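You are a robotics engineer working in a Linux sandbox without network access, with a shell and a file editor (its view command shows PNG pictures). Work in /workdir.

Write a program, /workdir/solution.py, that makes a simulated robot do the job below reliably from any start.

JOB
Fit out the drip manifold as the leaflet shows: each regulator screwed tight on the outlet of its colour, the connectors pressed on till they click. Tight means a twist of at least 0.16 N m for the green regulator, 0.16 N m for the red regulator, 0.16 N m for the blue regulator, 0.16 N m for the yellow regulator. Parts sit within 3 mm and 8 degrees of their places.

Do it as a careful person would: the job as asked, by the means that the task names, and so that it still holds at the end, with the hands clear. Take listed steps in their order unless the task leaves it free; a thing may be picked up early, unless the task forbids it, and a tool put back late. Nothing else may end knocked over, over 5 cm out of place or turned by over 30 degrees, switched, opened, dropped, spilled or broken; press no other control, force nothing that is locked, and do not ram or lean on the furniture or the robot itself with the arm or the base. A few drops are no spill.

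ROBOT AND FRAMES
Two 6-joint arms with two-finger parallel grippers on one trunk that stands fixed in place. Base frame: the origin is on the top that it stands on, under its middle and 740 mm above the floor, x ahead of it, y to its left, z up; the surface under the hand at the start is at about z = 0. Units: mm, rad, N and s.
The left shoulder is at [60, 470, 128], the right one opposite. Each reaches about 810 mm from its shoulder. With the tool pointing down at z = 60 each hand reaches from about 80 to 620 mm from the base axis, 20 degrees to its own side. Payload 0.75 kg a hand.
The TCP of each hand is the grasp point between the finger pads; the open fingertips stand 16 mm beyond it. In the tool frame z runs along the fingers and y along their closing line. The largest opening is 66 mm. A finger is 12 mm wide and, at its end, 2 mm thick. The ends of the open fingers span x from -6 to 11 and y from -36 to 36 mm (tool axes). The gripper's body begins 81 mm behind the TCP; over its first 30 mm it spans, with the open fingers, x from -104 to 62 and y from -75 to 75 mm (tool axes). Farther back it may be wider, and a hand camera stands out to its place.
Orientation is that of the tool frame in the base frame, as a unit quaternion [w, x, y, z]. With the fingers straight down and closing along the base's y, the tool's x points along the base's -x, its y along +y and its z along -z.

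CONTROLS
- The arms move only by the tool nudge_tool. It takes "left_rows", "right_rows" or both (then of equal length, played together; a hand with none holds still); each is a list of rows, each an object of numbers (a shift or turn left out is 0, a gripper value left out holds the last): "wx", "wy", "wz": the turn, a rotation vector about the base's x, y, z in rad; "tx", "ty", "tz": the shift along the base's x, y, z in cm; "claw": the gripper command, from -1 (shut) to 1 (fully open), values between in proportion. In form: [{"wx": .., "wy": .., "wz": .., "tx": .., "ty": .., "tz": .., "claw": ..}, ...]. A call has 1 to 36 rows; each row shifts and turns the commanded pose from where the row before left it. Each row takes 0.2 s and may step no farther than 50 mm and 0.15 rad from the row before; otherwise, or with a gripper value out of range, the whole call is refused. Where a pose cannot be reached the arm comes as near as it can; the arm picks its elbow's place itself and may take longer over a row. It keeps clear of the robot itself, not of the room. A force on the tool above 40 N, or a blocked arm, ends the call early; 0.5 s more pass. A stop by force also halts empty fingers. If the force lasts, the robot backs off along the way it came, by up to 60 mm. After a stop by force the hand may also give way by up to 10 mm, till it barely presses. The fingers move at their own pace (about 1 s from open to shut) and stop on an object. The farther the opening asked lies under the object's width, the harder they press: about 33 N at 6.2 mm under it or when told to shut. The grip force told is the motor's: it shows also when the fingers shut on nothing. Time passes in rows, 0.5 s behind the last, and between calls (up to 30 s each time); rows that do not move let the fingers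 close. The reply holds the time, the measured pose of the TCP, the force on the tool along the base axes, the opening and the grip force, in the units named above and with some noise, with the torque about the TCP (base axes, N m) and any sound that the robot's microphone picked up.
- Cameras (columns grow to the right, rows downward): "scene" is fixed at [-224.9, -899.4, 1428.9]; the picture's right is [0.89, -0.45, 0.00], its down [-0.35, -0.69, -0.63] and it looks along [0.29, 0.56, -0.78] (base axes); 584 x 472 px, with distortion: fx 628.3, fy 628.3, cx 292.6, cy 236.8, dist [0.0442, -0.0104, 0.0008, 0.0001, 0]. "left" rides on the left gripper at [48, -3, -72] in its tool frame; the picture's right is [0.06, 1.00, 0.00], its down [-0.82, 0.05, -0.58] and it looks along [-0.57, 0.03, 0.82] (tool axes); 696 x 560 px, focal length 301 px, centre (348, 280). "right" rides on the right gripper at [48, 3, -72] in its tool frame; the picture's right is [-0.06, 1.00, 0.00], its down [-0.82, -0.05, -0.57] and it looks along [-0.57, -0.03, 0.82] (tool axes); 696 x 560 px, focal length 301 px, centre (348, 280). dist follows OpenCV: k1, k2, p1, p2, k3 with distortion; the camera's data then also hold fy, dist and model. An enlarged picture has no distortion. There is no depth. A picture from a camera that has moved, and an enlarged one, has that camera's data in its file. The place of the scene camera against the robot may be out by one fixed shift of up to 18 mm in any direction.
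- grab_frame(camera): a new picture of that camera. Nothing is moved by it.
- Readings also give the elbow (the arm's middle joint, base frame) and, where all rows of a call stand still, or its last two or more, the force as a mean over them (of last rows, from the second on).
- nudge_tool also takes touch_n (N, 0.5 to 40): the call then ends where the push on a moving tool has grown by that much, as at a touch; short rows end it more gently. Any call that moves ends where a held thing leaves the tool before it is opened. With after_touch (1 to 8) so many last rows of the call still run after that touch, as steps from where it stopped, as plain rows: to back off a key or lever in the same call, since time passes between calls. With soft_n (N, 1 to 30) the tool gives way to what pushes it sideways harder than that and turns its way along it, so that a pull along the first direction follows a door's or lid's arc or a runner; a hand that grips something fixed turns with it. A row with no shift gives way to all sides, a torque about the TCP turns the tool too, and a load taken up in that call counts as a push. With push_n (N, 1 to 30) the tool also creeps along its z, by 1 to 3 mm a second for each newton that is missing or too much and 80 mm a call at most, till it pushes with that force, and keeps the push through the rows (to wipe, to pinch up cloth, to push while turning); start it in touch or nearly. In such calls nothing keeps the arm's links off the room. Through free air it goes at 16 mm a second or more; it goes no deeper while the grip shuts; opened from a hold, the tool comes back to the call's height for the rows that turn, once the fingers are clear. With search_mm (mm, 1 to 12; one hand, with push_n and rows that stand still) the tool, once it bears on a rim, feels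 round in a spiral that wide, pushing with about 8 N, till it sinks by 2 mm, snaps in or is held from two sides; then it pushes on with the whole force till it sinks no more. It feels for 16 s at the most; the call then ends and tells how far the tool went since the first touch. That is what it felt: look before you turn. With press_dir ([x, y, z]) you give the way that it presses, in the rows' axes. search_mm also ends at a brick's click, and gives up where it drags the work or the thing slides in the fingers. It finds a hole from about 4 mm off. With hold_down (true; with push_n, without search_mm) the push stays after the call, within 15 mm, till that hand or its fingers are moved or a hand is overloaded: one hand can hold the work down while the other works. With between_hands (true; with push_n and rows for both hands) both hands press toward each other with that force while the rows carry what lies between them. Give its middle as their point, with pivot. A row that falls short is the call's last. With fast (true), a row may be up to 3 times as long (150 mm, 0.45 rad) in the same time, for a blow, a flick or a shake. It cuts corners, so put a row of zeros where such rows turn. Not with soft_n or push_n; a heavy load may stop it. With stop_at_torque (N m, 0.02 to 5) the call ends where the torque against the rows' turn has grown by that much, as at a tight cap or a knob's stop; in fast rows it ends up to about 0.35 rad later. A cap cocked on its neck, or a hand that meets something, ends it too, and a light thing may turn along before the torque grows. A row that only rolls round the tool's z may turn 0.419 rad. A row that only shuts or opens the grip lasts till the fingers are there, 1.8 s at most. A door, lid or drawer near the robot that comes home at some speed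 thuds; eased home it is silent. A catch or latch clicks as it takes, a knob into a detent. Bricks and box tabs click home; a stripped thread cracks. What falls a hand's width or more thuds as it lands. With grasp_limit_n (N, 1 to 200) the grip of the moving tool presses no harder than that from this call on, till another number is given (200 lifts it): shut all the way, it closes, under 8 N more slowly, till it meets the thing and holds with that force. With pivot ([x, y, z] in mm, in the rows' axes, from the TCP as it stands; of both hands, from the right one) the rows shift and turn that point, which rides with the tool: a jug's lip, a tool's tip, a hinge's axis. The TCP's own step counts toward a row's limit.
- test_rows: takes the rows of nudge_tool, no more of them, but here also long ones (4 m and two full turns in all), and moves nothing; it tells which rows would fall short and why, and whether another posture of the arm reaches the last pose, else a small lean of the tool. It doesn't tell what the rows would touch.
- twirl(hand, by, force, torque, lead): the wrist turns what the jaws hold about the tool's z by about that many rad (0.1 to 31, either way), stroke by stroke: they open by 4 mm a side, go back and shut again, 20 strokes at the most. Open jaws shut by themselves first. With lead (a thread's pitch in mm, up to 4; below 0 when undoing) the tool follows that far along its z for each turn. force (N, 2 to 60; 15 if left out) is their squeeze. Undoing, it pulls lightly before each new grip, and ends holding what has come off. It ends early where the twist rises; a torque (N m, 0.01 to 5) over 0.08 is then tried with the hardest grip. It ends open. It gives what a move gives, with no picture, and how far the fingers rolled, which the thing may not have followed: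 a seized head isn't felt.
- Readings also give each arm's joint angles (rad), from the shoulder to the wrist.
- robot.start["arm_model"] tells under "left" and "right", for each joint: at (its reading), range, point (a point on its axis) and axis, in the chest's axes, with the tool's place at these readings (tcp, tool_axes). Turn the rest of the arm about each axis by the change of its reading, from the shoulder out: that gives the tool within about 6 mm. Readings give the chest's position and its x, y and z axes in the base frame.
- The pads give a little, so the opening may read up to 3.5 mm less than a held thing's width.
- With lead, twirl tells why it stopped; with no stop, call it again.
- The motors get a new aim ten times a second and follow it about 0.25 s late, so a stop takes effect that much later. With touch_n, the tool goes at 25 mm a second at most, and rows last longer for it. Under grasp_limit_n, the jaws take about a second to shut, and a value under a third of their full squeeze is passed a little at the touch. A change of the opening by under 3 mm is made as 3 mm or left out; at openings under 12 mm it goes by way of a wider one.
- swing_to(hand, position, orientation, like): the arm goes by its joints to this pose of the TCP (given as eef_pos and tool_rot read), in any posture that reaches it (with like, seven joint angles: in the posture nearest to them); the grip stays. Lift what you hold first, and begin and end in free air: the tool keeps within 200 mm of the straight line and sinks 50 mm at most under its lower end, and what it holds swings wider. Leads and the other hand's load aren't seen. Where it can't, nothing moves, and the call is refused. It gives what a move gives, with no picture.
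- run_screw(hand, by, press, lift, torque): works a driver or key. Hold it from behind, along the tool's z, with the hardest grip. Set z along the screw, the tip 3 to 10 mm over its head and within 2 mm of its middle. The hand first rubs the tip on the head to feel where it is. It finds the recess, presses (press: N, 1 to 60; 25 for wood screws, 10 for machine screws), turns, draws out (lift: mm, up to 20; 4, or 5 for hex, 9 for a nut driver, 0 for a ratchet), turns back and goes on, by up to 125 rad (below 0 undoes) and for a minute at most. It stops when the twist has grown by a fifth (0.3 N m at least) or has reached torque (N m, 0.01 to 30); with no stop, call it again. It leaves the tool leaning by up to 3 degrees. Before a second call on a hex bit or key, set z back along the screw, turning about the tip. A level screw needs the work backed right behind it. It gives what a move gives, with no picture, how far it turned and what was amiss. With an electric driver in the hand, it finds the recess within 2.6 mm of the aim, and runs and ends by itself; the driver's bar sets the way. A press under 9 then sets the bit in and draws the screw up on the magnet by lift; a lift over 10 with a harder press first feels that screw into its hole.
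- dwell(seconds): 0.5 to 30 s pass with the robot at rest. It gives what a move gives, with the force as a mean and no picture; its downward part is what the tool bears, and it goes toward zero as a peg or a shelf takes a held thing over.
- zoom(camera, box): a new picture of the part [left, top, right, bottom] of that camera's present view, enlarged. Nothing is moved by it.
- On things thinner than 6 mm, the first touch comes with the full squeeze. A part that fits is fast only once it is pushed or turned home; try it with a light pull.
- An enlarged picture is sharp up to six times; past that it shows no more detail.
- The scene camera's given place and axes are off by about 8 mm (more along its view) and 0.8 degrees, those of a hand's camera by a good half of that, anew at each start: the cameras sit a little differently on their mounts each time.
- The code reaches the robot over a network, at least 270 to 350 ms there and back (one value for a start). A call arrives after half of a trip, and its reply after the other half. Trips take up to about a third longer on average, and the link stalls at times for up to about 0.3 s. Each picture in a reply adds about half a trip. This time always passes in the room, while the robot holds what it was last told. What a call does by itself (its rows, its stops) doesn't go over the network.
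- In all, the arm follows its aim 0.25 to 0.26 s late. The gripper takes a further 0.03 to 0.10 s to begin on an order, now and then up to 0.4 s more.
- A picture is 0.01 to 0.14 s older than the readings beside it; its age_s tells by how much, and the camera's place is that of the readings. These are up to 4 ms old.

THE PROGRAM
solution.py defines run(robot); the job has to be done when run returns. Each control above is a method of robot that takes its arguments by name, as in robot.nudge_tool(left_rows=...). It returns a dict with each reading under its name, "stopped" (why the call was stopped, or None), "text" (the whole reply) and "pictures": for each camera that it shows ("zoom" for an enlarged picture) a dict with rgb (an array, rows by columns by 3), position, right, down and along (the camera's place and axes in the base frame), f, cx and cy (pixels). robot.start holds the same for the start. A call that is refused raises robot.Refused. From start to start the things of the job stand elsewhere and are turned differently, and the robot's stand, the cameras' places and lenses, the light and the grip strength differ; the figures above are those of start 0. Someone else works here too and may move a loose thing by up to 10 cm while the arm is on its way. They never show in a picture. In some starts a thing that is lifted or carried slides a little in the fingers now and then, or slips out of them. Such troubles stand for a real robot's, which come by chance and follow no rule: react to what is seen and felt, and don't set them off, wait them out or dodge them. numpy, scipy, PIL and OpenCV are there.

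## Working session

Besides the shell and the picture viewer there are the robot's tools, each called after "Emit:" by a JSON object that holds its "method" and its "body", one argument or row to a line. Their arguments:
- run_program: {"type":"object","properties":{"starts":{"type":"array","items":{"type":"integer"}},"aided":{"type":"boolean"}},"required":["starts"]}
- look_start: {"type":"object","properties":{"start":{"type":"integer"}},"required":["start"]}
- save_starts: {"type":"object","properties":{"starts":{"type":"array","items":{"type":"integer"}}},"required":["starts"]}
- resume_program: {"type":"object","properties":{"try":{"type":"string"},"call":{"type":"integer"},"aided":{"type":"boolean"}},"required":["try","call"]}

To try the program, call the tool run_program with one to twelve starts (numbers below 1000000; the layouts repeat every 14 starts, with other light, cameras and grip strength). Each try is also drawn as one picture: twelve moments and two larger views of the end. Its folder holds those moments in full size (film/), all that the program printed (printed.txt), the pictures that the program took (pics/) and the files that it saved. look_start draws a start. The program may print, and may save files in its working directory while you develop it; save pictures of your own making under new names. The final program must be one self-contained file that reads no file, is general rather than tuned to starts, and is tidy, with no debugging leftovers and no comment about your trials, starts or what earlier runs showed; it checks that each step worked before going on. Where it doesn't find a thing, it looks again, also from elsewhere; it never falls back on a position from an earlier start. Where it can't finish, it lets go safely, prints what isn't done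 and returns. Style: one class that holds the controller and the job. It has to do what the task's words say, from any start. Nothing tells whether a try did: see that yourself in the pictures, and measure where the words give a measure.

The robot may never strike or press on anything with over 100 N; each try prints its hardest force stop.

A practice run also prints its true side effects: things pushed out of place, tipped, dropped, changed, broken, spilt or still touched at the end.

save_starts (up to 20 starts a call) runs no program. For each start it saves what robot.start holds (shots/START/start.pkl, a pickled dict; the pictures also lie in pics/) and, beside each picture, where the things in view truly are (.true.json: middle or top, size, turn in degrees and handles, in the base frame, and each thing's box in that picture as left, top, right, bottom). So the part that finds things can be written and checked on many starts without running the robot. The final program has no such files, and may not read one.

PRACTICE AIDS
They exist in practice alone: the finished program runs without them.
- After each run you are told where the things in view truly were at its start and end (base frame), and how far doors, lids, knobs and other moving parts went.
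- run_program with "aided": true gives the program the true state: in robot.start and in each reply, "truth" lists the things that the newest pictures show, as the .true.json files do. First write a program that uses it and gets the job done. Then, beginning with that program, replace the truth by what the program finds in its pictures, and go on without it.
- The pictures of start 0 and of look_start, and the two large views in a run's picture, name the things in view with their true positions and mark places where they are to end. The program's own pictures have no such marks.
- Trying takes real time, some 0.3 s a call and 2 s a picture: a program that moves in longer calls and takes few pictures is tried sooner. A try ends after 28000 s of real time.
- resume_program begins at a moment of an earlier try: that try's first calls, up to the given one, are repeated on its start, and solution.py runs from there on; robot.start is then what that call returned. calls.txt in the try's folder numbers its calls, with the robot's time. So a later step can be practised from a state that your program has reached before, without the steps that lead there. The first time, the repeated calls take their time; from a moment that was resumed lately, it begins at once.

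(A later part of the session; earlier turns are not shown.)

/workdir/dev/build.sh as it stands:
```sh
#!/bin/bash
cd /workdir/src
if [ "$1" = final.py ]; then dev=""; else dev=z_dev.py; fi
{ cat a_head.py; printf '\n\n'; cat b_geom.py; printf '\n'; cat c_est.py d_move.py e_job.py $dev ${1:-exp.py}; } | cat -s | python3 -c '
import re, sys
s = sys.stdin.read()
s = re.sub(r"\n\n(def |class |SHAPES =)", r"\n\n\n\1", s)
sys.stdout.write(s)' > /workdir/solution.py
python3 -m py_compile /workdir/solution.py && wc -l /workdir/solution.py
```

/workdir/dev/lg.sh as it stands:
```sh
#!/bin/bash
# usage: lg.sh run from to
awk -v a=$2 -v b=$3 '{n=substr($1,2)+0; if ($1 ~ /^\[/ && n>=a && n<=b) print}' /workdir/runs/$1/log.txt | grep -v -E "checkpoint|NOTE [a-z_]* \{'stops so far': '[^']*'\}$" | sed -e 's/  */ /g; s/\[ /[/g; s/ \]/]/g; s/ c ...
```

```bash
cd /workdir; dev/lg.sh 026_start55 862 892 | cut -c1-190; echo; dev/lg.sh 026_start50 580 613 | cut -c1-190
```

```text
[862 1523] glide l [139.24 58.08 -8.44] -> [-3.21 -0.12 3.79] [-0.41 -1.1 -0.54] F [-2.7, 4.6, -3.0] 
[863 1524] glide l [-3.21 -0.12 -3.64] -> [-1.31 1.54 5.7] [-0.62 -0.52 0.3] F [4.9, -6.9, 2.6] 
[864 1524] fit left reg0.79 reg0.63 reg0.84 con0.83 man0.83 man0.80 man0.68
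[864 1524] try connector dark 0.86 [284.78 57.31 174.02]
[864 1524] hold [1.21 0.01 37.31] [0.48 -0.01] gap 25.6 0.86
[865 1527] glide l [-0.42 1.45 -13.01] -> [1.05 0.77 -0.86] [-0.12 -0.02 0.23] F [4.7, -7.5, 2.8] 
[866 1527] fit left reg0.77 reg0.57 reg0.85 con0.81 man0.84 man0.76 man0.72
[866 1527] try connector dark 0.82 [283.42 57.48 162.]
[866 1527] hold [1.24 0.02 37.26] [0.5 -0.02] gap 25.6 0.82
[867 1529] glide l [1.08 1. -5.6] -> [0.82 0.05 0.15] [0.02 0.42 -0.2] F [3.7, -8.1, 1.5] 
[868 1530] glide l [0.82 0.05 -3.31] -> [1.63 -0.08 0.12] [0.34 -0.04 -0.2] F [3.9, -6.5, 1.5] 
[869 1531] glide l [1.63 -0.08 -1.93] -> [0.91 -0.47 -1.84] [0.23 0.2 0.15] F [2.4, -3.7, 1.0] 
[870 1532] glide l [0.91 -0.47 -1.9] -> [0.81 -0.46 -2.11] [0.23 0.2 0.15] F [-1.0, 1.8, -1.2] 
[871 1534] glide l [0.81 -0.46 -5.] -> [-0.11 -0.78 -4.7] [0.34 0.09 0.15] F [-3.0, 4.8, -2.2] 
[872 1535] glide l [-0.11 -0.78 -5.] -> [-0.59 -0.06 -1.36] [-0.12 -0.26 -0.08] F [-2.3, 4.5, 0.0] 
[873 1536] glide l [-0.59 -0.06 -4.99] -> [-1.4 1.25 -2.66] [0.46 0.08 -0.18] F [1.1, -2.6, 10.8] 
[873 1536] lowered 15.7 [-1.45 1.55 -15.67]
[873 1536] MISHAP the connector doesn't go onto its outlet
[875 1540] glide l [0. 0. 26.29] -> [1.02 -1.86 8.55] [-0.46 -0.23 -0.05] F [-2.5, 5.2, -2.1] 
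[876 1541] grip r 50 -> 49.6 0.0 [0. 0. 0.]
[877 1542] grip r 50 -> 49.6 0.1 [0. 0. 0.]
[877 1542] MOUNT left 1 [284.51 58.41 69.]
[878 1543] glide l [0. 0. 23.85] -> [-0.07 0.71 -3.26] [0.35 0.22 -0.07] F [-3.0, 5.9, -3.1] 
[879 1544] glide l [-0.43 0.09 -12.82] -> [-1.56 1.43 -5.96] [0.35 0.3 -0.17] F [1.3, -1.3, 2.0] 
[880 1544] fit left reg0.78 reg0.70 reg0.84 con0.75 man0.85 man0.83 man0.69
[880 1544] try connector dark 0.83 [286.25 56.64 184.74]
[880 1544] hold [1.31 0.03 37.18] [0.44 -0.06] gap 25.6 0.83
[881 1547] glide l [-1.56 1.56 -18.38] -> [-0.46 0.24 8.04] [-0.71 -0.4 0.02] F [2.0, -4.7, 2.0] 
[882 1547] fit left reg0.76 reg0.61 reg0.86 con0.83 man0.89 man0.76 man0.70
[882 1547] try connector dark 0.82 [284.5 58.9 158.43]
[882 1547] hold [1.32 0.04 37.2] [0.42 -0.06] gap 25.6 0.82
[883 1549] glide l [-0.25 -0.01 -4.16] -> [-0.26 -0.19 6.66] [-0.85 -0.46 0.06] F [4.4, -6.9, 2.1] 
[884 1550] glide l [-0.26 -0.19 -4.98] -> [0.72 -0.98 -0.1] [0.19 0.21 0.09] F [3.3, -7.0, 1.2] 
[885 1551] glide l [0.72 -0.98 -5.01] -> [0.83 0.24 -4.44] [0.54 0.2 0.1] F [0.1, 0.8, -0.7] 
[886 1553] glide l [0.83 0.24 -5.] -> [1. -0.33 -4.6] [0.43 0.31 0.1] F [0.1, -0.1, 1.0] 
[887 1554] glide l [1. -0.33 -5.01] -> [1.03 -0.35 -4.99] [0.42 0.32 0.1] F [0.0, 0.6, 2.2] 
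[888 1555] glide l [1.03 -0.35 -5.01] -> [0.49 0.06 -2.91] [0.08 0.2 -0.13] F [-2.9, 4.6, 6.3] 
[889 1556] glide l [0.49 0.06 -5.01] -> [0.43 0.27 -0.73] [-0.27 -0.13 -0.01] F [-4.6, 6.2, 7.4] 
[890 1558] glide l [0.43 0.27 -4.86] -> [0.29 0.07 -3.31] [0.3 -0.14 0.11] F [-2.6, 2.7, 16.9] 
[890 1558] lowered 2.8 [0.37 0.26 -2.82]
[891 1560] NOTE {'heard': 'snap'} 
[891 1560] nudge l {'push_n': 26, 'press_dir': [-0.0, -0.0, -1.0]} roll -1.02>-1.02 moved [0.71 0.09 -4.27] tilt [-0.01 -1.51] F [-4.6, 8.6, 29.1] T -0.02 gap 25.8
[892 1563] nudge l {'push_n': 2, 'press_dir': [-0.0, -0.0, -1.0]} roll -1.02>-1.02 moved [-0.08 -0.5 -0.02] tilt [-0.55 -0.45] F [-3.2, 3.5, 6.8] T -0.04 gap 25.6

[580 924] grip r 0 -> 32.4 23.2 [-0.16 0.43 -1.19]
[580 924] picked right [-0.72 -0.11 44.87] [0.17 0.18]
[580 924] MOUNT right 2 [282.13 -72.46 69.]
[581 928] glide r [0. 0. 152.83] -> [-0.19 0.67 11.66] [1.69 -0.48 -0.12] F [0.2, -0.1, -3.2] 
[582 930] glide r [136.88 57.95 1.66] -> [1.25 0.5 -5.57] [-1.05 0.3 -0.23] F [-2.8, -5.0, -2.4] 
[583 931] glide r [1.25 0.5 -12.92] -> [0.26 -1.8 -4.42] [-0.46 -0.14 0.] F [-1.4, -1.5, 0.7] 
[584 931] fit right col0.88 col0.74 reg0.69 man0.89 man0.86 man0.93
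[584 931] try regulator blue 0.81 [280.88 -70.51 140.56]
[584 931] hold [0.07 -0.14 45.29] [-0.28 0.23] gap 32.4 0.81
[585 933] glide r [0.8 -1.58 -17.78] -> [-1.01 0.09 1.34] [0.07 0.04 0.09] F [1.6, 2.2, 1.6] 
[586 933] fit right col0.81 col0.81 reg0.70 man0.94 man0.92 man0.92
[586 933] try regulator blue 0.82 [283.15 -72.67 121.53]
[586 933] hold [0.08 -0.14 45.37] [-0.38 0.21] gap 32.4 0.82
[587 935] glide r [-1.09 0.17 -6.61] -> [-1.18 0.2 -0.21] [-0.09 -0.21 0.08] F [0.6, 1.0, 0.5] 
[588 937] glide r [-1.18 0.2 -4.05] -> [-0.21 0.92 0.15] [0.04 -0.21 0.09] F [0.6, 1.2, 1.0] 
[589 938] glide r [-0.21 0.92 -2.37] -> [0.34 -0.33 -0.27] [-0.09 0.14 0.21] F [0.6, 1.6, 1.1] 
[590 939] glide r [0.34 -0.33 -5.] -> [0.56 -0.45 -0.3] [-0.09 0.35 0.1] F [1.1, 2.3, 1.0] 
[591 940] glide r [0.56 -0.45 -5.] -> [0.46 -0.19 -3.6] [-0.08 0.14 -0.47] F [-1.0, -1.9, 4.9] 
[592 942] glide r [0.46 -0.19 -5.] -> [-0.37 -0.34 -3.61] [-0.2 0.25 -0.24] F [1.1, 0.5, 11.6] 
[592 942] lowered 17.3 [-0.57 -0.5 -17.33]
[592 942] MISHAP the regulator doesn't go onto its outlet
[594 945] grip l 57.6 -> 57.6 0.0 [0. 0. 0.]
[595 946] grip l 57.6 -> 57.6 0.0 [0. 0. 0.]
[596 948] glide r [0. 0. 70.31] -> [-0.41 -0.68 8.33] [0.7 -0.43 0.01] F [-2.4, -2.9, -4.0] 
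[596 948] MOUNT right 2 [282.13 -72.46 69.]
[597 949] glide r [-0.45 -0. -12.93] -> [-1.12 -1.89 2.46] [0.61 -0.19 -0.08] F [3.2, 6.4, 0.9] 
[598 950] glide r [-1.12 -1.89 -4.92] -> [0.71 -0.25 0.18] [0.04 -0.21 0.04] F [3.3, 6.7, 1.1] 
[599 950] fit right col0.89 col0.45 reg0.73 man0.95 man0.87 man0.91
[599 950] try regulator blue 0.82 [280.02 -71.99 136.08]
[599 950] hold [1.45 -0.19 45.08] [-2.62 0.47] gap 32.4 0.82
[600 952] glide r [0.21 -0.72 -15.53] -> [-0.51 1.52 -0.58] [-0.26 -0.03 0.08] F [3.7, 6.0, 1.2] 
[601 952] fit right col0.95 col0.63 reg0.74 man0.98 man0.91 man0.94
[601 952] try regulator blue 0.83 [282.36 -74.14 121.13]
[601 952] hold [1.59 -0.21 45.07] [-2.76 0.51] gap 32.4 0.83
[602 955] glide r [-0.37 1.83 -6.45] -> [0.1 0.98 -2.56] [-0.53 0.05 0.08] F [2.0, 4.6, 0.7] 
[603 956] glide r [0.1 0.98 -4.89] -> [0.39 -0.15 -4.68] [-0.44 0.62 -0.15] F [1.5, 2.4, 1.4] 
[604 957] glide r [0.39 -0.15 -4.8] -> [1.26 -0.57 -2.41] [-0.31 0.29 -0.15] F [-0.2, -0.9, -0.2] 
[605 958] glide r [1.26 -0.57 -3.85] -> [0.41 0.23 -1.15] [-0.07 -0.05 0.09] F [0.1, -1.2, 1.2] 
[606 960] glide r [0.41 0.23 -5.] -> [-0.51 -0.54 -1.01] [-0.19 -0.05 0.09] F [0.4, 1.1, 2.4] 
[607 961] glide r [-0.51 -0.54 -5.] -> [-0.56 0.76 -0.29] [0.04 0.06 -0.01] F [1.0, 0.5, 2.0] 
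[608 962] glide r [-0.56 0.76 -5.] -> [-1.3 0.36 -3.2] [-0.08 0.41 -0.12] F [-0.4, 1.0, 8.3] 
[609 964] glide r [-1.3 0.36 -4.99] -> [0.13 -0.11 4.1] [0.29 -0.38 0.01] F [0.3, 0.5, 0.5] 
[610 965] glide r [0.13 -0.11 -5.] -> [-0.47 0.04 0.8] [0.16 -0.04 0.13] F [1.8, 1.6, 1.9] 
[611 966] glide r [-0.47 0.04 -3.05] -> [0.75 0.01 -1.44] [0.16 -0.15 0.02] F [0.9, 0.0, 7.5] 
[612 967] glide r [0.75 0.01 -1.44] -> [0.74 0.25 -1.25] [-0.42 0.18 0.01] F [0.4, -0.5, 10.9] 
[612 967] lowered 0.8 [0.6 -0.08 -0.76]
[613 969] NOTE {} stopped in row 4 (right hand): the force on the tool changed by as much as was asked; the 
[613 969] nudge r {'touch_n': 3} roll 1.01>1.01 moved [-0.01 0.01 0.] tilt [3.03 1.28] F [-0.3, -1.4, -3.7] T 0.02 gap 32.4
```

```bash
cd /workdir; rm -rf src_v8; cp -r src src_v8; dev/build.sh final.py; python3 -m pyflakes solution.py 2>&1 | head; grep -n '.\{111,\}' solution.py; grep -n -i -E 'print\(|open\(|pickle|truth|debug|trial|\bstart[s]?\b|TODO|import ' solution.py; python3 - <<'EOF'
import ast, re
s = open('/workdir/solution.py').read(); t = ast.parse(s)
names = [n.name for n in ast.walk(t) if isinstance(n, (ast.FunctionDef, ast.ClassDef))]
names += [x.id for n in t.body if isinstance(n, ast.Assign) for tg in n.targets for x in ast.walk(tg) if isinstance(x, ast.Name)]
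print('used once:', [n for n in names if len(re.findall(r'\b%s\b' % n, s)) < 2])
print('longest:', sorted(((n.end_lineno - n.lineno + 1, n.name) for n in ast.walk(t) if isinstance(n, ast.FunctionDef)), reverse=True)[:6])
EOF
tail -30 solution.py; md5sum solution.py
```

```text
1820 /workdir/solution.py
python3.13: No module named pyflakes
7:from contextlib import suppress
8:from itertools import permutations, product
9:from types import SimpleNamespace as Record
11:import cv2
12:import numpy as np
13:from scipy.spatial.transform import Rotation
285:        start = points * [1, side, 1] - [0, gap / 2, 0]
286:        room = FINGER_LIMITS + margin - start @ FINGER_NORMALS.T
296:    start = points[:, ::2] - [0, PIPE_HEIGHT]
298:    nearest = -(start * rays).sum(1)
299:    miss = np.linalg.norm(start + nearest[:, None] * rays, axis=1)
433:def footprint(camera, hull, height):
453:        self.now = robot.start
454:        self.chest = np.array(robot.start["chest position"])
624:            wide = self.robot.start["pictures"][hand]
868:                    middle, sides = footprint(camera, hull, height)
1787:                print("Not done: clearing the %s hand: %s." % (hand, reason))
1804:            print("Nothing is done: %s." % reason)
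1813:                    print("Not done: the %s outlet, from its %s on: %s." % (colour, kind, reason))
used once: ['__init__']
longest: [(30, 'try_patch'), (27, 'fit_from'), (27, 'contours'), (25, 'picture'), (23, 'survey'), (23, 'fit')]
        """The last resort: lower a held part till it bears on something, and open the fingers."""
        if self.arms[hand].held:
            with suppress(Mishap):
                self.nudge(hand, [{"tz": -1.0}] * 30, touch_n=TOUCH)
                self.release(hand)
                self.set_opening(hand, 66)
                self.rise(hand, 200)

    def work(self):
        """Do the leaflet's steps in their order, each on all outlets, the inner ones first."""
        try:
            self.persist(self.survey)
        except Unfinished as reason:
            print("Nothing is done: %s." % reason)
            return
        outlets = sorted(range(len(OUTLETS)), key=lambda index: abs(self.outlet(index)[1] - self.chest[1]))
        for kind in KINDS:
            for index in list(outlets):
                try:
                    self.persist(self.fit_next, index, tries=24)
                except Unfinished as reason:
                    colour = self.outlet_colours[index]
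                    print("Not done: the %s outlet, from its %s on: %s." % (colour, kind, reason))
                    outlets.remove(index)
                    self.clear_hands()
        self.clear_hands()


def run(robot):
    ManifoldFitter(robot).work()
d12039263b19b5707dda73d1860d3a37  solution.py
```

Emit:
{"method": "run_program", "body": {
  "starts": [62,63,64,65,66,67,68,69,70,71,72,73]
}}

```text
start 62: the program ran to its end; ended at 1641 s after 944 calls; force stops 0; side effects: none; picture: runs/027_start62/film.png
truly, at the start (base frame, mm): gauze strainer middle [230.0, 265.0, 25.0], turned -90.0 degrees; sealing collar middle [230.0, -220.0, 15.0], turned -90.0 degrees; gauze strainer middle [300.0, 265.0, 25.0], turned -90.0 degrees; sealing collar middle [300.0, -220.0, 15.0], turned -90.0 degrees; gauze strainer middle [370.0, 265.0, 25.0], turned -90.0 degrees; sealing collar middle [370.0, -220.0, 15.0], turned -90.0 degrees; gauze strainer middle [440.0, 265.0, 25.0], turned -90.0 degrees; sealing collar middle [440.0, -220.0, 15.0], turned -90.0 degrees; green regulator middle [370.0, 340.0, 44.0], turned -90.0 degrees; red regulator middle [230.0, 340.0, 44.0], turned -90.0 degrees; blue regulator middle [440.0, 340.0, 44.0], turned -90.0 degrees; yellow regulator middle [300.0, 340.0, 44.0], turned -90.0 degrees; hose connector middle [230.0, -285.0, 38.0], turned -90.0 degrees; hose connector middle [300.0, -285.0, 38.0], turned -90.0 degrees; hose connector middle [370.0, -285.0, 38.0], turned -90.0 degrees; hose connector middle [440.0, -285.0, 38.0], turned -90.0 degrees
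truly, at the end (base frame, mm): green regulator middle [282.0, 140.0, 113.0], turned 79.0 degrees; red regulator middle [281.0, 60.0, 113.0], turned 80.0 degrees; blue regulator middle [281.0, -20.0, 113.0], turned 63.0 degrees; yellow regulator middle [281.0, -100.0, 113.0], turned 53.0 degrees; hose connector middle [282.0, 60.0, 157.0], turned -89.0 degrees; hose connector middle [281.0, -20.0, 157.0], turned -90.0 degrees; hose connector middle [281.0, -100.0, 157.0], turned -90.0 degrees; hose connector middle [282.0, 140.0, 157.0], turned -90.0 degrees; jar of marmalade middle [610.0, -450.0, 170.0], turned 170.0 degrees; drip manifold middle [274.0, 20.0, 50.0], turned -90.0 degrees; manifold board middle [340.0, 50.0, 5.0], turned -90.0 degrees

start 63: the program ran to its end; ended at 1652 s after 935 calls; force stops 0; side effects: none; picture: runs/027_start63/film.png
truly, at the start (base frame, mm): gauze strainer middle [230.0, 215.0, 25.0], turned -90.0 degrees; sealing collar middle [230.0, -270.0, 15.0], turned -90.0 degrees; gauze strainer middle [300.0, 215.0, 25.0], turned -90.0 degrees; sealing collar middle [300.0, -270.0, 15.0], turned -90.0 degrees; gauze strainer middle [370.0, 215.0, 25.0], turned -90.0 degrees; sealing collar middle [370.0, -270.0, 15.0], turned -90.0 degrees; gauze strainer middle [440.0, 215.0, 25.0], turned -90.0 degrees; sealing collar middle [440.0, -270.0, 15.0], turned -90.0 degrees; green regulator middle [370.0, 290.0, 44.0], turned -90.0 degrees; red regulator middle [230.0, 290.0, 44.0], turned -90.0 degrees; blue regulator middle [440.0, 290.0, 44.0], turned -90.0 degrees; yellow regulator middle [300.0, 290.0, 44.0], turned -90.0 degrees; hose connector middle [230.0, -335.0, 38.0], turned -90.0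 degrees; hose connector middle [300.0, -335.0, 38.0], turned -90.0 degrees; hose connector middle [370.0, -335.0, 38.0], turned -90.0 degrees; hose connector middle [440.0, -335.0, 38.0], turned -90.0 degrees
truly, at the end (base frame, mm): green regulator middle [281.0, 90.0, 113.0], turned 79.0 degrees; red regulator middle [281.0, 10.0, 113.0], turned 95.0 degrees; blue regulator middle [280.0, -70.0, 113.0], turned 19.0 degrees; yellow regulator middle [280.0, -150.0, 113.0], turned 94.0 degrees; hose connector middle [281.0, -70.0, 157.0], turned -89.0 degrees; hose connector middle [281.0, 10.0, 157.0], turned -31.0 degrees; hose connector middle [281.0, 90.0, 157.0], turned -90.0 degrees; hose connector middle [281.0, -150.0, 157.0], turned -90.0 degrees; drip manifold middle [273.0, -30.0, 50.0], turned -90.0 degrees; jar of marmalade middle [610.0, -500.0, 170.0], turned 170.0 degrees; manifold board middle [340.0, 0.0, 5.0], turned -90.0 degrees

start 64: the program ran to its end; ended at 1678 s after 972 calls; force stops 0; side effects: none; picture: runs/027_start64/film.png
truly, at the start (base frame, mm): gauze strainer middle [230.0, 215.0, 25.0], turned -90.0 degrees; sealing collar middle [230.0, -270.0, 15.0], turned -90.0 degrees; gauze strainer middle [300.0, 215.0, 25.0], turned -90.0 degrees; sealing collar middle [300.0, -270.0, 15.0], turned -90.0 degrees; gauze strainer middle [370.0, 215.0, 25.0], turned -90.0 degrees; sealing collar middle [370.0, -270.0, 15.0], turned -90.0 degrees; gauze strainer middle [440.0, 215.0, 25.0], turned -90.0 degrees; sealing collar middle [440.0, -270.0, 15.0], turned -90.0 degrees; green regulator middle [370.0, 290.0, 44.0], turned -90.0 degrees; red regulator middle [230.0, 290.0, 44.0], turned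 -90.0 degrees; yellow regulator middle [300.0, 290.0, 44.0], turned -90.0 degrees; hose connector middle [230.0, -335.0, 38.0], turned -90.0 degrees; hose connector middle [300.0, -335.0, 38.0], turned -90.0 degrees; hose connector middle [370.0, -335.0, 38.0], turned -90.0 degrees; hose connector middle [440.0, -335.0, 38.0], turned -90.0 degrees; drip manifold middle [273.0, -30.0, 50.0], turned -90.0 degrees
truly, at the end (base frame, mm): green regulator middle [280.0, 91.0, 113.0], turned 94.0 degrees; red regulator middle [280.0, 11.0, 113.0], turned 95.0 degrees; blue regulator middle [281.0, -69.0, 113.0], turned 75.0 degrees; yellow regulator middle [281.0, -149.0, 113.0], turned 95.0 degrees; hose connector middle [281.0, 11.0, 157.0], turned -90.0 degrees; hose connector middle [281.0, -68.0, 157.0], turned -89.0 degrees; hose connector middle [280.0, 91.0, 157.0], turned -77.0 degrees; hose connector middle [282.0, -148.0, 157.0], turned -90.0 degrees; drip manifold middle [273.0, -29.0, 50.0], turned -90.0 degrees; jar of marmalade middle [610.0, -500.0, 170.0], turned 170.0 degrees

start 65: the program ran to its end; ended at 1668 s after 962 calls; force stops 0; side effects: none; picture: runs/027_start65/film.png
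truly, at the start (base frame, mm): gauze strainer middle [230.0, 215.0, 25.0], turned -90.0 degrees; sealing collar middle [230.0, -270.0, 15.0], turned -90.0 degrees; gauze strainer middle [300.0, 215.0, 25.0], turned -90.0 degrees; sealing collar middle [300.0, -270.0, 15.0], turned -90.0 degrees; gauze strainer middle [370.0, 215.0, 25.0], turned -90.0 degrees; sealing collar middle [370.0, -270.0, 15.0], turned -90.0 degrees; gauze strainer middle [440.0, 215.0, 25.0], turned -90.0 degrees; sealing collar middle [440.0, -270.0, 15.0], turned -90.0 degrees; green regulator middle [370.0, 290.0, 44.0], turned -90.0 degrees; red regulator middle [230.0, 290.0, 44.0], turned -90.0 degrees; blue regulator middle [440.0, 290.0, 44.0], turned -90.0 degrees; yellow regulator middle [300.0, 290.0, 44.0], turned -90.0 degrees; hose connector middle [230.0, -335.0, 38.0], turned -90.0 degrees; hose connector middle [300.0, -335.0, 38.0], turned -90.0 degrees; hose connector middle [370.0, -335.0, 38.0], turned -90.0 degrees; drip manifold middle [273.0, -30.0, 50.0], turned -90.0 degrees
truly, at the end (base frame, mm): green regulator middle [281.0, 92.0, 113.0], turned 80.0 degrees; red regulator middle [281.0, 12.0, 113.0], turned 95.0 degrees; blue regulator middle [281.0, -68.0, 113.0], turned 80.0 degrees; yellow regulator middle [281.0, -148.0, 113.0], turned 94.0 degrees; hose connector middle [282.0, -68.0, 157.0], turned -89.0 degrees; hose connector middle [281.0, 11.0, 157.0], turned -90.0 degrees; hose connector middle [281.0, 91.0, 157.0], turned -89.0 degrees; hose connector middle [282.0, -148.0, 157.0], turned -89.0 degrees; drip manifold middle [274.0, -28.0, 50.0], turned -90.0 degrees; jar of marmalade middle [610.0, -500.0, 170.0], turned 170.0 degrees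; manifold board middle [340.0, 0.0, 5.0], turned -90.0 degrees

start 66: the program ran to its end; ended at 1606 s after 918 calls; force stops 0; side effects: none; picture: runs/027_start66/film.png
truly, at the start (base frame, mm): gauze strainer middle [230.0, 215.0, 25.0], turned -90.0 degrees; sealing collar middle [230.0, -270.0, 15.0], turned -90.0 degrees; gauze strainer middle [300.0, 215.0, 25.0], turned -90.0 degrees; sealing collar middle [300.0, -270.0, 15.0], turned -90.0 degrees; gauze strainer middle [370.0, 215.0, 25.0], turned -90.0 degrees; sealing collar middle [370.0, -270.0, 15.0], turned -90.0 degrees; sealing collar middle [440.0, -270.0, 15.0], turned -90.0 degrees; green regulator middle [370.0, 290.0, 44.0], turned -90.0 degrees; red regulator middle [230.0, 290.0, 44.0], turned -90.0 degrees; blue regulator middle [440.0, 290.0, 44.0], turned -90.0 degrees; yellow regulator middle [300.0, 290.0, 44.0], turned -90.0 degrees; hose connector middle [230.0, -335.0, 38.0], turned -90.0 degrees; hose connector middle [300.0, -335.0, 38.0], turned -90.0 degrees; hose connector middle [370.0, -335.0, 38.0], turned -90.0 degrees; hose connector middle [440.0, -335.0, 38.0], turned -90.0 degrees; drip manifold middle [273.0, -30.0, 50.0], turned -90.0 degrees
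truly, at the end (base frame, mm): green regulator middle [281.0, 91.0, 113.0], turned 70.0 degrees; red regulator middle [281.0, 11.0, 113.0], turned 95.0 degrees; blue regulator middle [281.0, -69.0, 113.0], turned 94.0 degrees; yellow regulator middle [281.0, -149.0, 113.0], turned 154.0 degrees; hose connector middle [281.0, -68.0, 157.0], turned -90.0 degrees; hose connector middle [281.0, 11.0, 157.0], turned -90.0 degrees; hose connector middle [281.0, 91.0, 157.0], turned -88.0 degrees; hose connector middle [282.0, -148.0, 157.0], turned -89.0 degrees; drip manifold middle [274.0, -29.0, 50.0], turned -90.0 degrees; jar of marmalade middle [610.0, -500.0, 170.0], turned 170.0 degrees; manifold board middle [340.0, 0.0, 5.0], turned -90.0 degrees

start 67: the program ran to its end; ended at 1631 s after 955 calls; force stops 0; side effects: none; picture: runs/027_start67/film.png
truly, at the start (base frame, mm): gauze strainer middle [230.0, 265.0, 25.0], turned -90.0 degrees; gauze strainer middle [300.0, 265.0, 25.0], turned -90.0 degrees; sealing collar middle [300.0, -220.0, 15.0], turned -90.0 degrees; gauze strainer middle [370.0, 265.0, 25.0], turned -90.0 degrees; sealing collar middle [370.0, -220.0, 15.0], turned -90.0 degrees; gauze strainer middle [440.0, 265.0, 25.0], turned -90.0 degrees; sealing collar middle [440.0, -220.0, 15.0], turned -90.0 degrees; green regulator middle [370.0, 340.0, 44.0], turned -90.0 degrees; red regulator middle [230.0, 340.0, 44.0], turned -90.0 degrees; blue regulator middle [440.0, 340.0, 44.0], turned -90.0 degrees; yellow regulator middle [300.0, 340.0, 44.0], turned -90.0 degrees; hose connector middle [230.0, -285.0, 38.0], turned -90.0 degrees; hose connector middle [300.0, -285.0, 38.0], turned -90.0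 degrees; hose connector middle [370.0, -285.0, 38.0], turned -90.0 degrees; hose connector middle [440.0, -285.0, 38.0], turned -90.0 degrees; drip manifold middle [273.0, 20.0, 50.0], turned -90.0 degrees
truly, at the end (base frame, mm): green regulator middle [280.0, 140.0, 113.0], turned 93.0 degrees; red regulator middle [280.0, 60.0, 113.0], turned 79.0 degrees; blue regulator middle [280.0, -20.0, 113.0], turned 44.0 degrees; yellow regulator middle [280.0, -100.0, 113.0], turned 26.0 degrees; hose connector middle [280.0, 60.0, 157.0], turned -91.0 degrees; hose connector middle [280.0, -20.0, 157.0], turned -89.0 degrees; hose connector middle [280.0, -100.0, 157.0], turned -90.0 degrees; hose connector middle [280.0, 140.0, 157.0], turned -90.0 degrees; jar of marmalade middle [610.0, -450.0, 170.0], turned 170.0 degrees; drip manifold middle [273.0, 20.0, 50.0], turned -90.0 degrees; manifold board middle [340.0, 50.0, 5.0], turned -90.0 degrees

start 68: the program ran to its end; ended at 1702 s after 974 calls; force stops 0; side effects: none; picture: runs/027_start68/film.png
truly, at the start (base frame, mm): gauze strainer middle [230.0, 215.0, 25.0], turned -90.0 degrees; sealing collar middle [230.0, -270.0, 15.0], turned -90.0 degrees; gauze strainer middle [300.0, 215.0, 25.0], turned -90.0 degrees; sealing collar middle [300.0, -270.0, 15.0], turned -90.0 degrees; gauze strainer middle [370.0, 215.0, 25.0], turned -90.0 degrees; sealing collar middle [370.0, -270.0, 15.0], turned -90.0 degrees; gauze strainer middle [440.0, 215.0, 25.0], turned -90.0 degrees; sealing collar middle [440.0, -270.0, 15.0], turned -90.0 degrees; green regulator middle [370.0, 290.0, 44.0], turned -90.0 degrees; red regulator middle [230.0, 290.0, 44.0], turned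 -90.0 degrees; blue regulator middle [440.0, 290.0, 44.0], turned -90.0 degrees; yellow regulator middle [300.0, 290.0, 44.0], turned -90.0 degrees; hose connector middle [230.0, -335.0, 38.0], turned -90.0 degrees; hose connector middle [300.0, -335.0, 38.0], turned -90.0 degrees; hose connector middle [370.0, -335.0, 38.0], turned -90.0 degrees; hose connector middle [440.0, -335.0, 38.0], turned -90.0 degrees
truly, at the end (base frame, mm): green regulator middle [281.0, 93.0, 113.0], turned 79.0 degrees; red regulator middle [281.0, 13.0, 113.0], turned 96.0 degrees; blue regulator middle [281.0, -67.0, 113.0], turned -76.0 degrees; yellow regulator middle [282.0, -147.0, 113.0], turned -78.0 degrees; hose connector middle [281.0, -67.0, 157.0], turned -90.0 degrees; hose connector middle [281.0, 13.0, 157.0], turned -90.0 degrees; hose connector middle [281.0, 93.0, 157.0], turned -90.0 degrees; hose connector middle [282.0, -147.0, 157.0], turned -90.0 degrees; jar of marmalade middle [610.0, -500.0, 170.0], turned 170.0 degrees; drip manifold middle [274.0, -27.0, 50.0], turned -90.0 degrees; manifold board middle [340.0, 1.0, 5.0], turned -90.0 degrees

start 69: the program ran to its end; ended at 1674 s after 1003 calls; force stops 0; side effects: none; picture: runs/027_start69/film.png
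truly, at the start (base frame, mm): gauze strainer middle [230.0, 265.0, 25.0], turned -90.0 degrees; sealing collar middle [230.0, -220.0, 15.0], turned -90.0 degrees; gauze strainer middle [300.0, 265.0, 25.0], turned -90.0 degrees; sealing collar middle [300.0, -220.0, 15.0], turned -90.0 degrees; gauze strainer middle [370.0, 265.0, 25.0], turned -90.0 degrees; sealing collar middle [370.0, -220.0, 15.0], turned -90.0 degrees; gauze strainer middle [440.0, 265.0, 25.0], turned -90.0 degrees; sealing collar middle [440.0, -220.0, 15.0], turned -90.0 degrees; green regulator middle [370.0, 340.0, 44.0], turned -90.0 degrees; red regulator middle [230.0, 340.0, 44.0], turned -90.0 degrees; blue regulator middle [440.0, 340.0, 44.0], turned -90.0 degrees; yellow regulator middle [300.0, 340.0, 44.0], turned -90.0 degrees; hose connector middle [230.0, -285.0, 38.0], turned -90.0 degrees; hose connector middle [300.0, -285.0, 38.0], turned -90.0 degrees; hose connector middle [370.0, -285.0, 38.0], turned -90.0 degrees; hose connector middle [440.0, -285.0, 38.0], turned -90.0 degrees
truly, at the end (base frame, mm): green regulator middle [278.0, 144.0, 113.0], turned 95.0 degrees; red regulator middle [279.0, 64.0, 113.0], turned 80.0 degrees; blue regulator middle [279.0, -16.0, 113.0], turned 75.0 degrees; yellow regulator middle [280.0, -96.0, 113.0], turned -29.0 degrees; hose connector middle [279.0, 64.0, 157.0], turned -90.0 degrees; hose connector middle [279.0, -16.0, 157.0], turned -90.0 degrees; hose connector middle [280.0, -96.0, 157.0], turned -90.0 degrees; hose connector middle [278.0, 144.0, 157.0], turned -91.0 degrees; jar of marmalade middle [610.0, -450.0, 170.0], turned 170.0 degrees; drip manifold middle [272.0, 24.0, 50.0], turned -90.0 degrees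; manifold board middle [340.0, 51.0, 5.0], turned -90.0 degrees

start 70: the program ran to its end; ended at 1532 s after 907 calls; force stops 0; side effects: none; picture: runs/027_start70/film.png
truly, at the start (base frame, mm): gauze strainer middle [230.0, 265.0, 25.0], turned -90.0 degrees; sealing collar middle [230.0, -220.0, 15.0], turned -90.0 degrees; gauze strainer middle [300.0, 265.0, 25.0], turned -90.0 degrees; sealing collar middle [300.0, -220.0, 15.0], turned -90.0 degrees; gauze strainer middle [370.0, 265.0, 25.0], turned -90.0 degrees; sealing collar middle [370.0, -220.0, 15.0], turned -90.0 degrees; gauze strainer middle [440.0, 265.0, 25.0], turned -90.0 degrees; sealing collar middle [440.0, -220.0, 15.0], turned -90.0 degrees; green regulator middle [370.0, 340.0, 44.0], turned -90.0 degrees; red regulator middle [230.0, 340.0, 44.0], turned -90.0 degrees; blue regulator middle [440.0, 340.0, 44.0], turned -90.0 degrees; yellow regulator middle [300.0, 340.0, 44.0], turned -90.0 degrees; hose connector middle [230.0, -285.0, 38.0], turned -90.0 degrees; hose connector middle [300.0, -285.0, 38.0], turned -90.0 degrees; hose connector middle [370.0, -285.0, 38.0], turned -90.0 degrees; hose connector middle [440.0, -285.0, 38.0], turned -90.0 degrees
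truly, at the end (base frame, mm): green regulator middle [281.0, 140.0, 113.0], turned 79.0 degrees; red regulator middle [281.0, 60.0, 113.0], turned 80.0 degrees; blue regulator middle [281.0, -20.0, 113.0], turned 79.0 degrees; yellow regulator middle [281.0, -100.0, 113.0], turned 36.0 degrees; hose connector middle [281.0, 60.0, 157.0], turned -90.0 degrees; hose connector middle [281.0, -20.0, 157.0], turned -90.0 degrees; hose connector middle [281.0, -100.0, 157.0], turned -90.0 degrees; hose connector middle [281.0, 140.0, 157.0], turned -90.0 degrees; drip manifold middle [273.0, 20.0, 50.0], turned -90.0 degrees; manifold board middle [340.0, 50.0, 5.0], turned -90.0 degrees; jar of marmalade middle [610.0, -450.0, 170.0], turned 170.0 degrees

start 71: the program ran to its end; ended at 1700 s after 982 calls; force stops 0; side effects: none; picture: runs/027_start71/film.png
truly, at the start (base frame, mm): gauze strainer middle [230.0, 265.0, 25.0], turned -90.0 degrees; sealing collar middle [230.0, -220.0, 15.0], turned -90.0 degrees; gauze strainer middle [300.0, 265.0, 25.0], turned -90.0 degrees; sealing collar middle [300.0, -220.0, 15.0], turned -90.0 degrees; gauze strainer middle [370.0, 265.0, 25.0], turned -90.0 degrees; sealing collar middle [370.0, -220.0, 15.0], turned -90.0 degrees; gauze strainer middle [440.0, 265.0, 25.0], turned -90.0 degrees; sealing collar middle [440.0, -220.0, 15.0], turned -90.0 degrees; green regulator middle [370.0, 340.0, 44.0], turned -90.0 degrees; red regulator middle [230.0, 340.0, 44.0], turned -90.0 degrees; blue regulator middle [440.0, 340.0, 44.0], turned -90.0 degrees; yellow regulator middle [300.0, 340.0, 44.0], turned -90.0 degrees; hose connector middle [230.0, -285.0, 38.0], turned -90.0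 degrees; hose connector middle [300.0, -285.0, 38.0], turned -90.0 degrees; hose connector middle [370.0, -285.0, 38.0], turned -90.0 degrees; hose connector middle [440.0, -285.0, 38.0], turned -90.0 degrees
truly, at the end (base frame, mm): green regulator middle [280.0, 142.0, 113.0], turned 78.0 degrees; red regulator middle [280.0, 62.0, 113.0], turned 79.0 degrees; blue regulator middle [280.0, -18.0, 113.0], turned 74.0 degrees; yellow regulator middle [280.0, -98.0, 113.0], turned 34.0 degrees; hose connector middle [280.0, 62.0, 157.0], turned -90.0 degrees; hose connector middle [280.0, -18.0, 157.0], turned -90.0 degrees; hose connector middle [280.0, -98.0, 157.0], turned -90.0 degrees; hose connector middle [280.0, 141.0, 157.0], turned -91.0 degrees; jar of marmalade middle [610.0, -450.0, 170.0], turned 170.0 degrees; drip manifold middle [272.0, 22.0, 50.0], turned -90.0 degrees; manifold board middle [340.0, 50.0, 5.0], turned -90.0 degrees
truly, parts that move: spare caps drawer slides from 0 (shut) to 141 (open) mm: 0 at the start, 0 to 0 on the way, 0 at the end

start 72: the program ran to its end; ended at 1646 s after 956 calls; force stops 0; side effects: none; picture: runs/027_start72/film.png
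truly, at the start (base frame, mm): gauze strainer middle [230.0, 265.0, 25.0], turned -90.0 degrees; sealing collar middle [230.0, -220.0, 15.0], turned -90.0 degrees; gauze strainer middle [300.0, 265.0, 25.0], turned -90.0 degrees; sealing collar middle [300.0, -220.0, 15.0], turned -90.0 degrees; gauze strainer middle [370.0, 265.0, 25.0], turned -90.0 degrees; sealing collar middle [370.0, -220.0, 15.0], turned -90.0 degrees; gauze strainer middle [440.0, 265.0, 25.0], turned -90.0 degrees; sealing collar middle [440.0, -220.0, 15.0], turned -90.0 degrees; green regulator middle [370.0, 340.0, 44.0], turned -90.0 degrees; red regulator middle [230.0, 340.0, 44.0], turned -90.0 degrees; blue regulator middle [440.0, 340.0, 44.0], turned -90.0 degrees; yellow regulator middle [300.0, 340.0, 44.0], turned -90.0 degrees; hose connector middle [230.0, -285.0, 38.0], turned -90.0 degrees; hose connector middle [300.0, -285.0, 38.0], turned -90.0 degrees; hose connector middle [370.0, -285.0, 38.0], turned -90.0 degrees; hose connector middle [440.0, -285.0, 38.0], turned -90.0 degrees
truly, at the end (base frame, mm): green regulator middle [280.0, 141.0, 113.0], turned 94.0 degrees; red regulator middle [280.0, 61.0, 113.0], turned 80.0 degrees; blue regulator middle [280.0, -19.0, 113.0], turned 95.0 degrees; yellow regulator middle [280.0, -99.0, 113.0], turned 74.0 degrees; hose connector middle [280.0, 61.0, 157.0], turned -89.0 degrees; hose connector middle [280.0, -19.0, 157.0], turned -90.0 degrees; hose connector middle [280.0, -99.0, 157.0], turned -90.0 degrees; hose connector middle [280.0, 141.0, 157.0], turned -90.0 degrees; jar of marmalade middle [610.0, -450.0, 170.0], turned 170.0 degrees; drip manifold middle [273.0, 21.0, 50.0], turned -90.0 degrees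; manifold board middle [340.0, 50.0, 5.0], turned -90.0 degrees

start 73: the program ran to its end; ended at 1613 s after 960 calls; force stops 0; side effects: none; picture: runs/027_start73/film.png
truly, at the start (base frame, mm): gauze strainer middle [230.0, 265.0, 25.0], turned -90.0 degrees; sealing collar middle [230.0, -220.0, 15.0], turned -90.0 degrees; gauze strainer middle [300.0, 265.0, 25.0], turned -90.0 degrees; sealing collar middle [300.0, -220.0, 15.0], turned -90.0 degrees; gauze strainer middle [370.0, 265.0, 25.0], turned -90.0 degrees; sealing collar middle [370.0, -220.0, 15.0], turned -90.0 degrees; gauze strainer middle [440.0, 265.0, 25.0], turned -90.0 degrees; sealing collar middle [440.0, -220.0, 15.0], turned -90.0 degrees; green regulator middle [370.0, 340.0, 44.0], turned -90.0 degrees; red regulator middle [230.0, 340.0, 44.0], turned -90.0 degrees; blue regulator middle [440.0, 340.0, 44.0], turned -90.0 degrees; yellow regulator middle [300.0, 340.0, 44.0], turned -90.0 degrees; hose connector middle [230.0, -285.0, 38.0], turned -90.0 degrees; hose connector middle [300.0, -285.0, 38.0], turned -90.0 degrees; hose connector middle [370.0, -285.0, 38.0], turned -90.0 degrees; hose connector middle [440.0, -285.0, 38.0], turned -90.0 degrees
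truly, at the end (base frame, mm): green regulator middle [280.0, 140.0, 113.0], turned 88.0 degrees; red regulator middle [280.0, 60.0, 113.0], turned 80.0 degrees; blue regulator middle [280.0, -20.0, 113.0], turned 73.0 degrees; yellow regulator middle [280.0, -100.0, 113.0], turned 79.0 degrees; hose connector middle [280.0, 59.0, 157.0], turned -90.0 degrees; hose connector middle [280.0, 139.0, 157.0], turned -90.0 degrees; jar of marmalade middle [610.0, -450.0, 170.0], turned 170.0 degrees; drip manifold middle [272.0, 20.0, 50.0], turned -90.0 degrees; manifold board middle [340.0, 50.0, 5.0], turned -90.0 degrees
```

View /workdir/runs/027_start73/film.png

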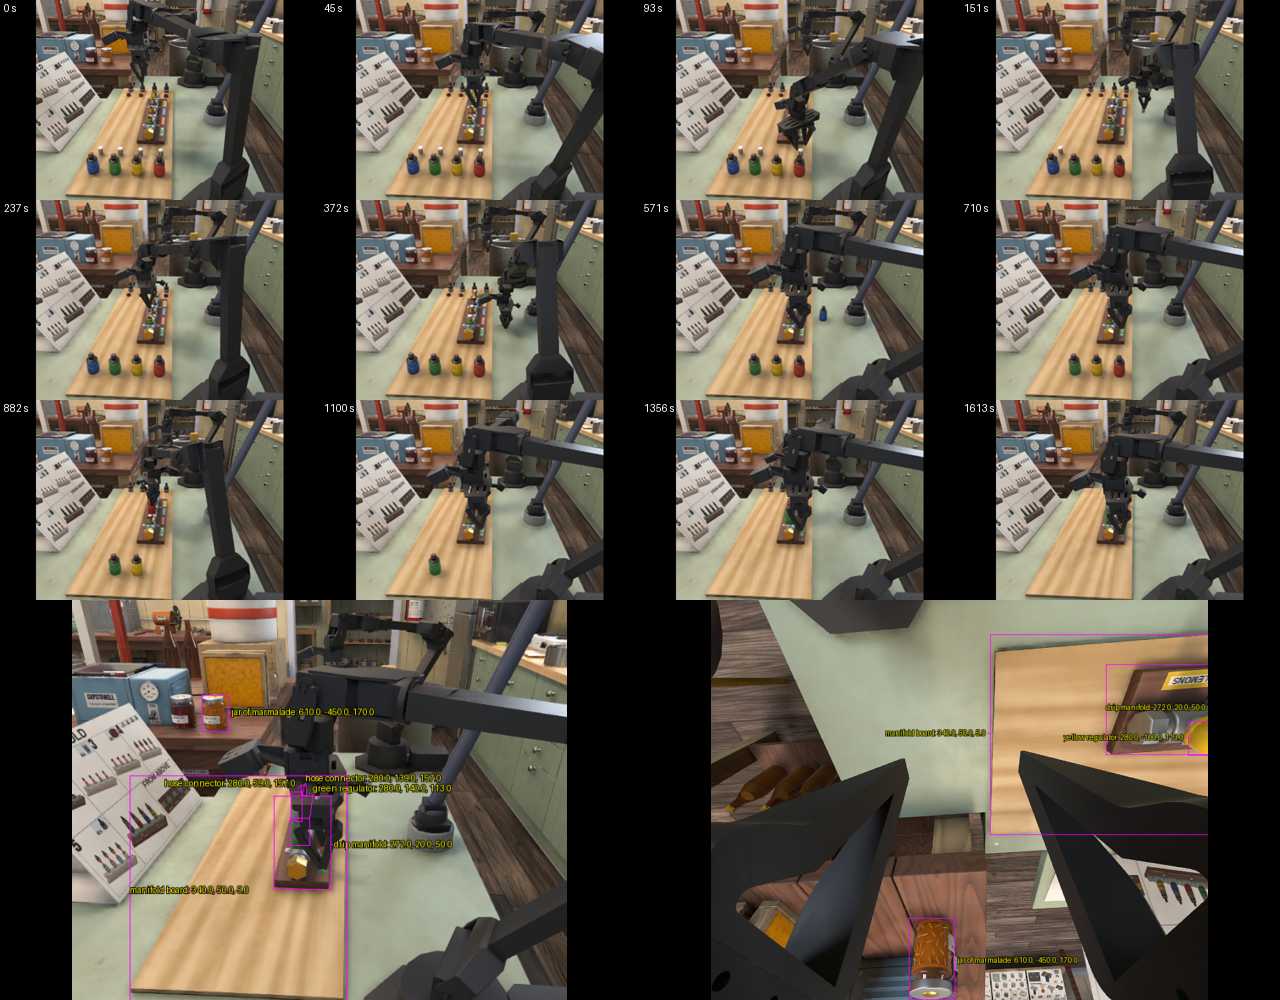

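```bash
cd /workdir; ls runs/027_start73 runs/027_start73/film; ls runs/027_start73/pics | wc -l; ls runs/027_start73/pics | tail -6; wc -c runs/027_*/printed.txt; head -5 runs/027_start73/calls.txt | cut -c1-220; tail -12 runs/027_start73/calls.txt | cut -c1-220
```

```text
runs/027_start73:
calls.txt
film
film.png
pics
printed.txt
solution.py

runs/027_start73/film:
00_0s.png
01_45s.png
02_93s.png
03_151s.png
04_237s.png
05_372s.png
06_571s.png
07_710s.png
08_882s.png
09_1100s.png
10_1356s.png
11_1613s.png
360
986_zoom.json
986_zoom.png
991_left.json
991_left.png
993_zoom.json
993_zoom.png
0 runs/027_start62/printed.txt
0 runs/027_start63/printed.txt
0 runs/027_start64/printed.txt
0 runs/027_start65/printed.txt
0 runs/027_start66/printed.txt
0 runs/027_start67/printed.txt
0 runs/027_start68/printed.txt
0 runs/027_start69/printed.txt
0 runs/027_start70/printed.txt
0 runs/027_start71/printed.txt
0 runs/027_start72/printed.txt
0 runs/027_start73/printed.txt
0 total
1 1.9 s nudge_tool
2 3.1 s nudge_tool
3 3.4 s grab_frame
4 5.6 s nudge_tool
5 5.9 s grab_frame
949 1595.8 s nudge_tool
950 1596.9 s nudge_tool
951 1598.1 s nudge_tool
952 1599.3 s nudge_tool
953 1601.8 s nudge_tool
954 1604.2 s nudge_tool
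955 1605.5 s nudge_tool
956 1607.5 s nudge_tool
957 1607.8 s zoom
958 1609.7 s nudge_tool
959 1611.7 s nudge_tool
960 1612.7 s nudge_tool
```

```bash
cd /workdir; ls runs/027_start73/pics/*.png | sed 's#.*/##' | sort -n | tail -36 | tr '\n' ' '; python3 - <<'EOF'
import cv2, glob, os, numpy as np
fs = sorted(glob.glob('/workdir/runs/027_start73/pics/*.png'), key=lambda f: int(os.path.basename(f).split('_')[0]))[-36:]
ims = []
for f in fs:
    im = cv2.resize(cv2.imread(f), (261, 210)); cv2.putText(im, os.path.basename(f)[:-4], (4, 16), 0, 0.55, (0, 255, 255), 2); ims.append(im)
cv2.imwrite('/workdir/pics/a.png', np.concatenate([np.concatenate(ims[i:i + 6], 1) for i in range(0, 36, 6)]))
EOF
```

```text
795_zoom.png 801_zoom.png 806_zoom.png 812_zoom.png 818_zoom.png 821_zoom.png 824_right.png 826_zoom.png 837_zoom.png 839_zoom.png 853_zoom.png 856_right.png 858_zoom.png 871_zoom.png 873_zoom.png 883_zoom.png 888_left.png 890_zoom.png 904_zoom.png 906_zoom.png 921_zoom.png 925_right.png 927_zoom.png 939_zoom.png 941_zoom.png 955_zoom.png 959_right.png 961_zoom.png 974_zoom.png 976_zoom.png 986_zoom.png 991_left.png 993_zoom.png 1007_zoom.png 1009_zoom.png 1024_zoom.png 
```

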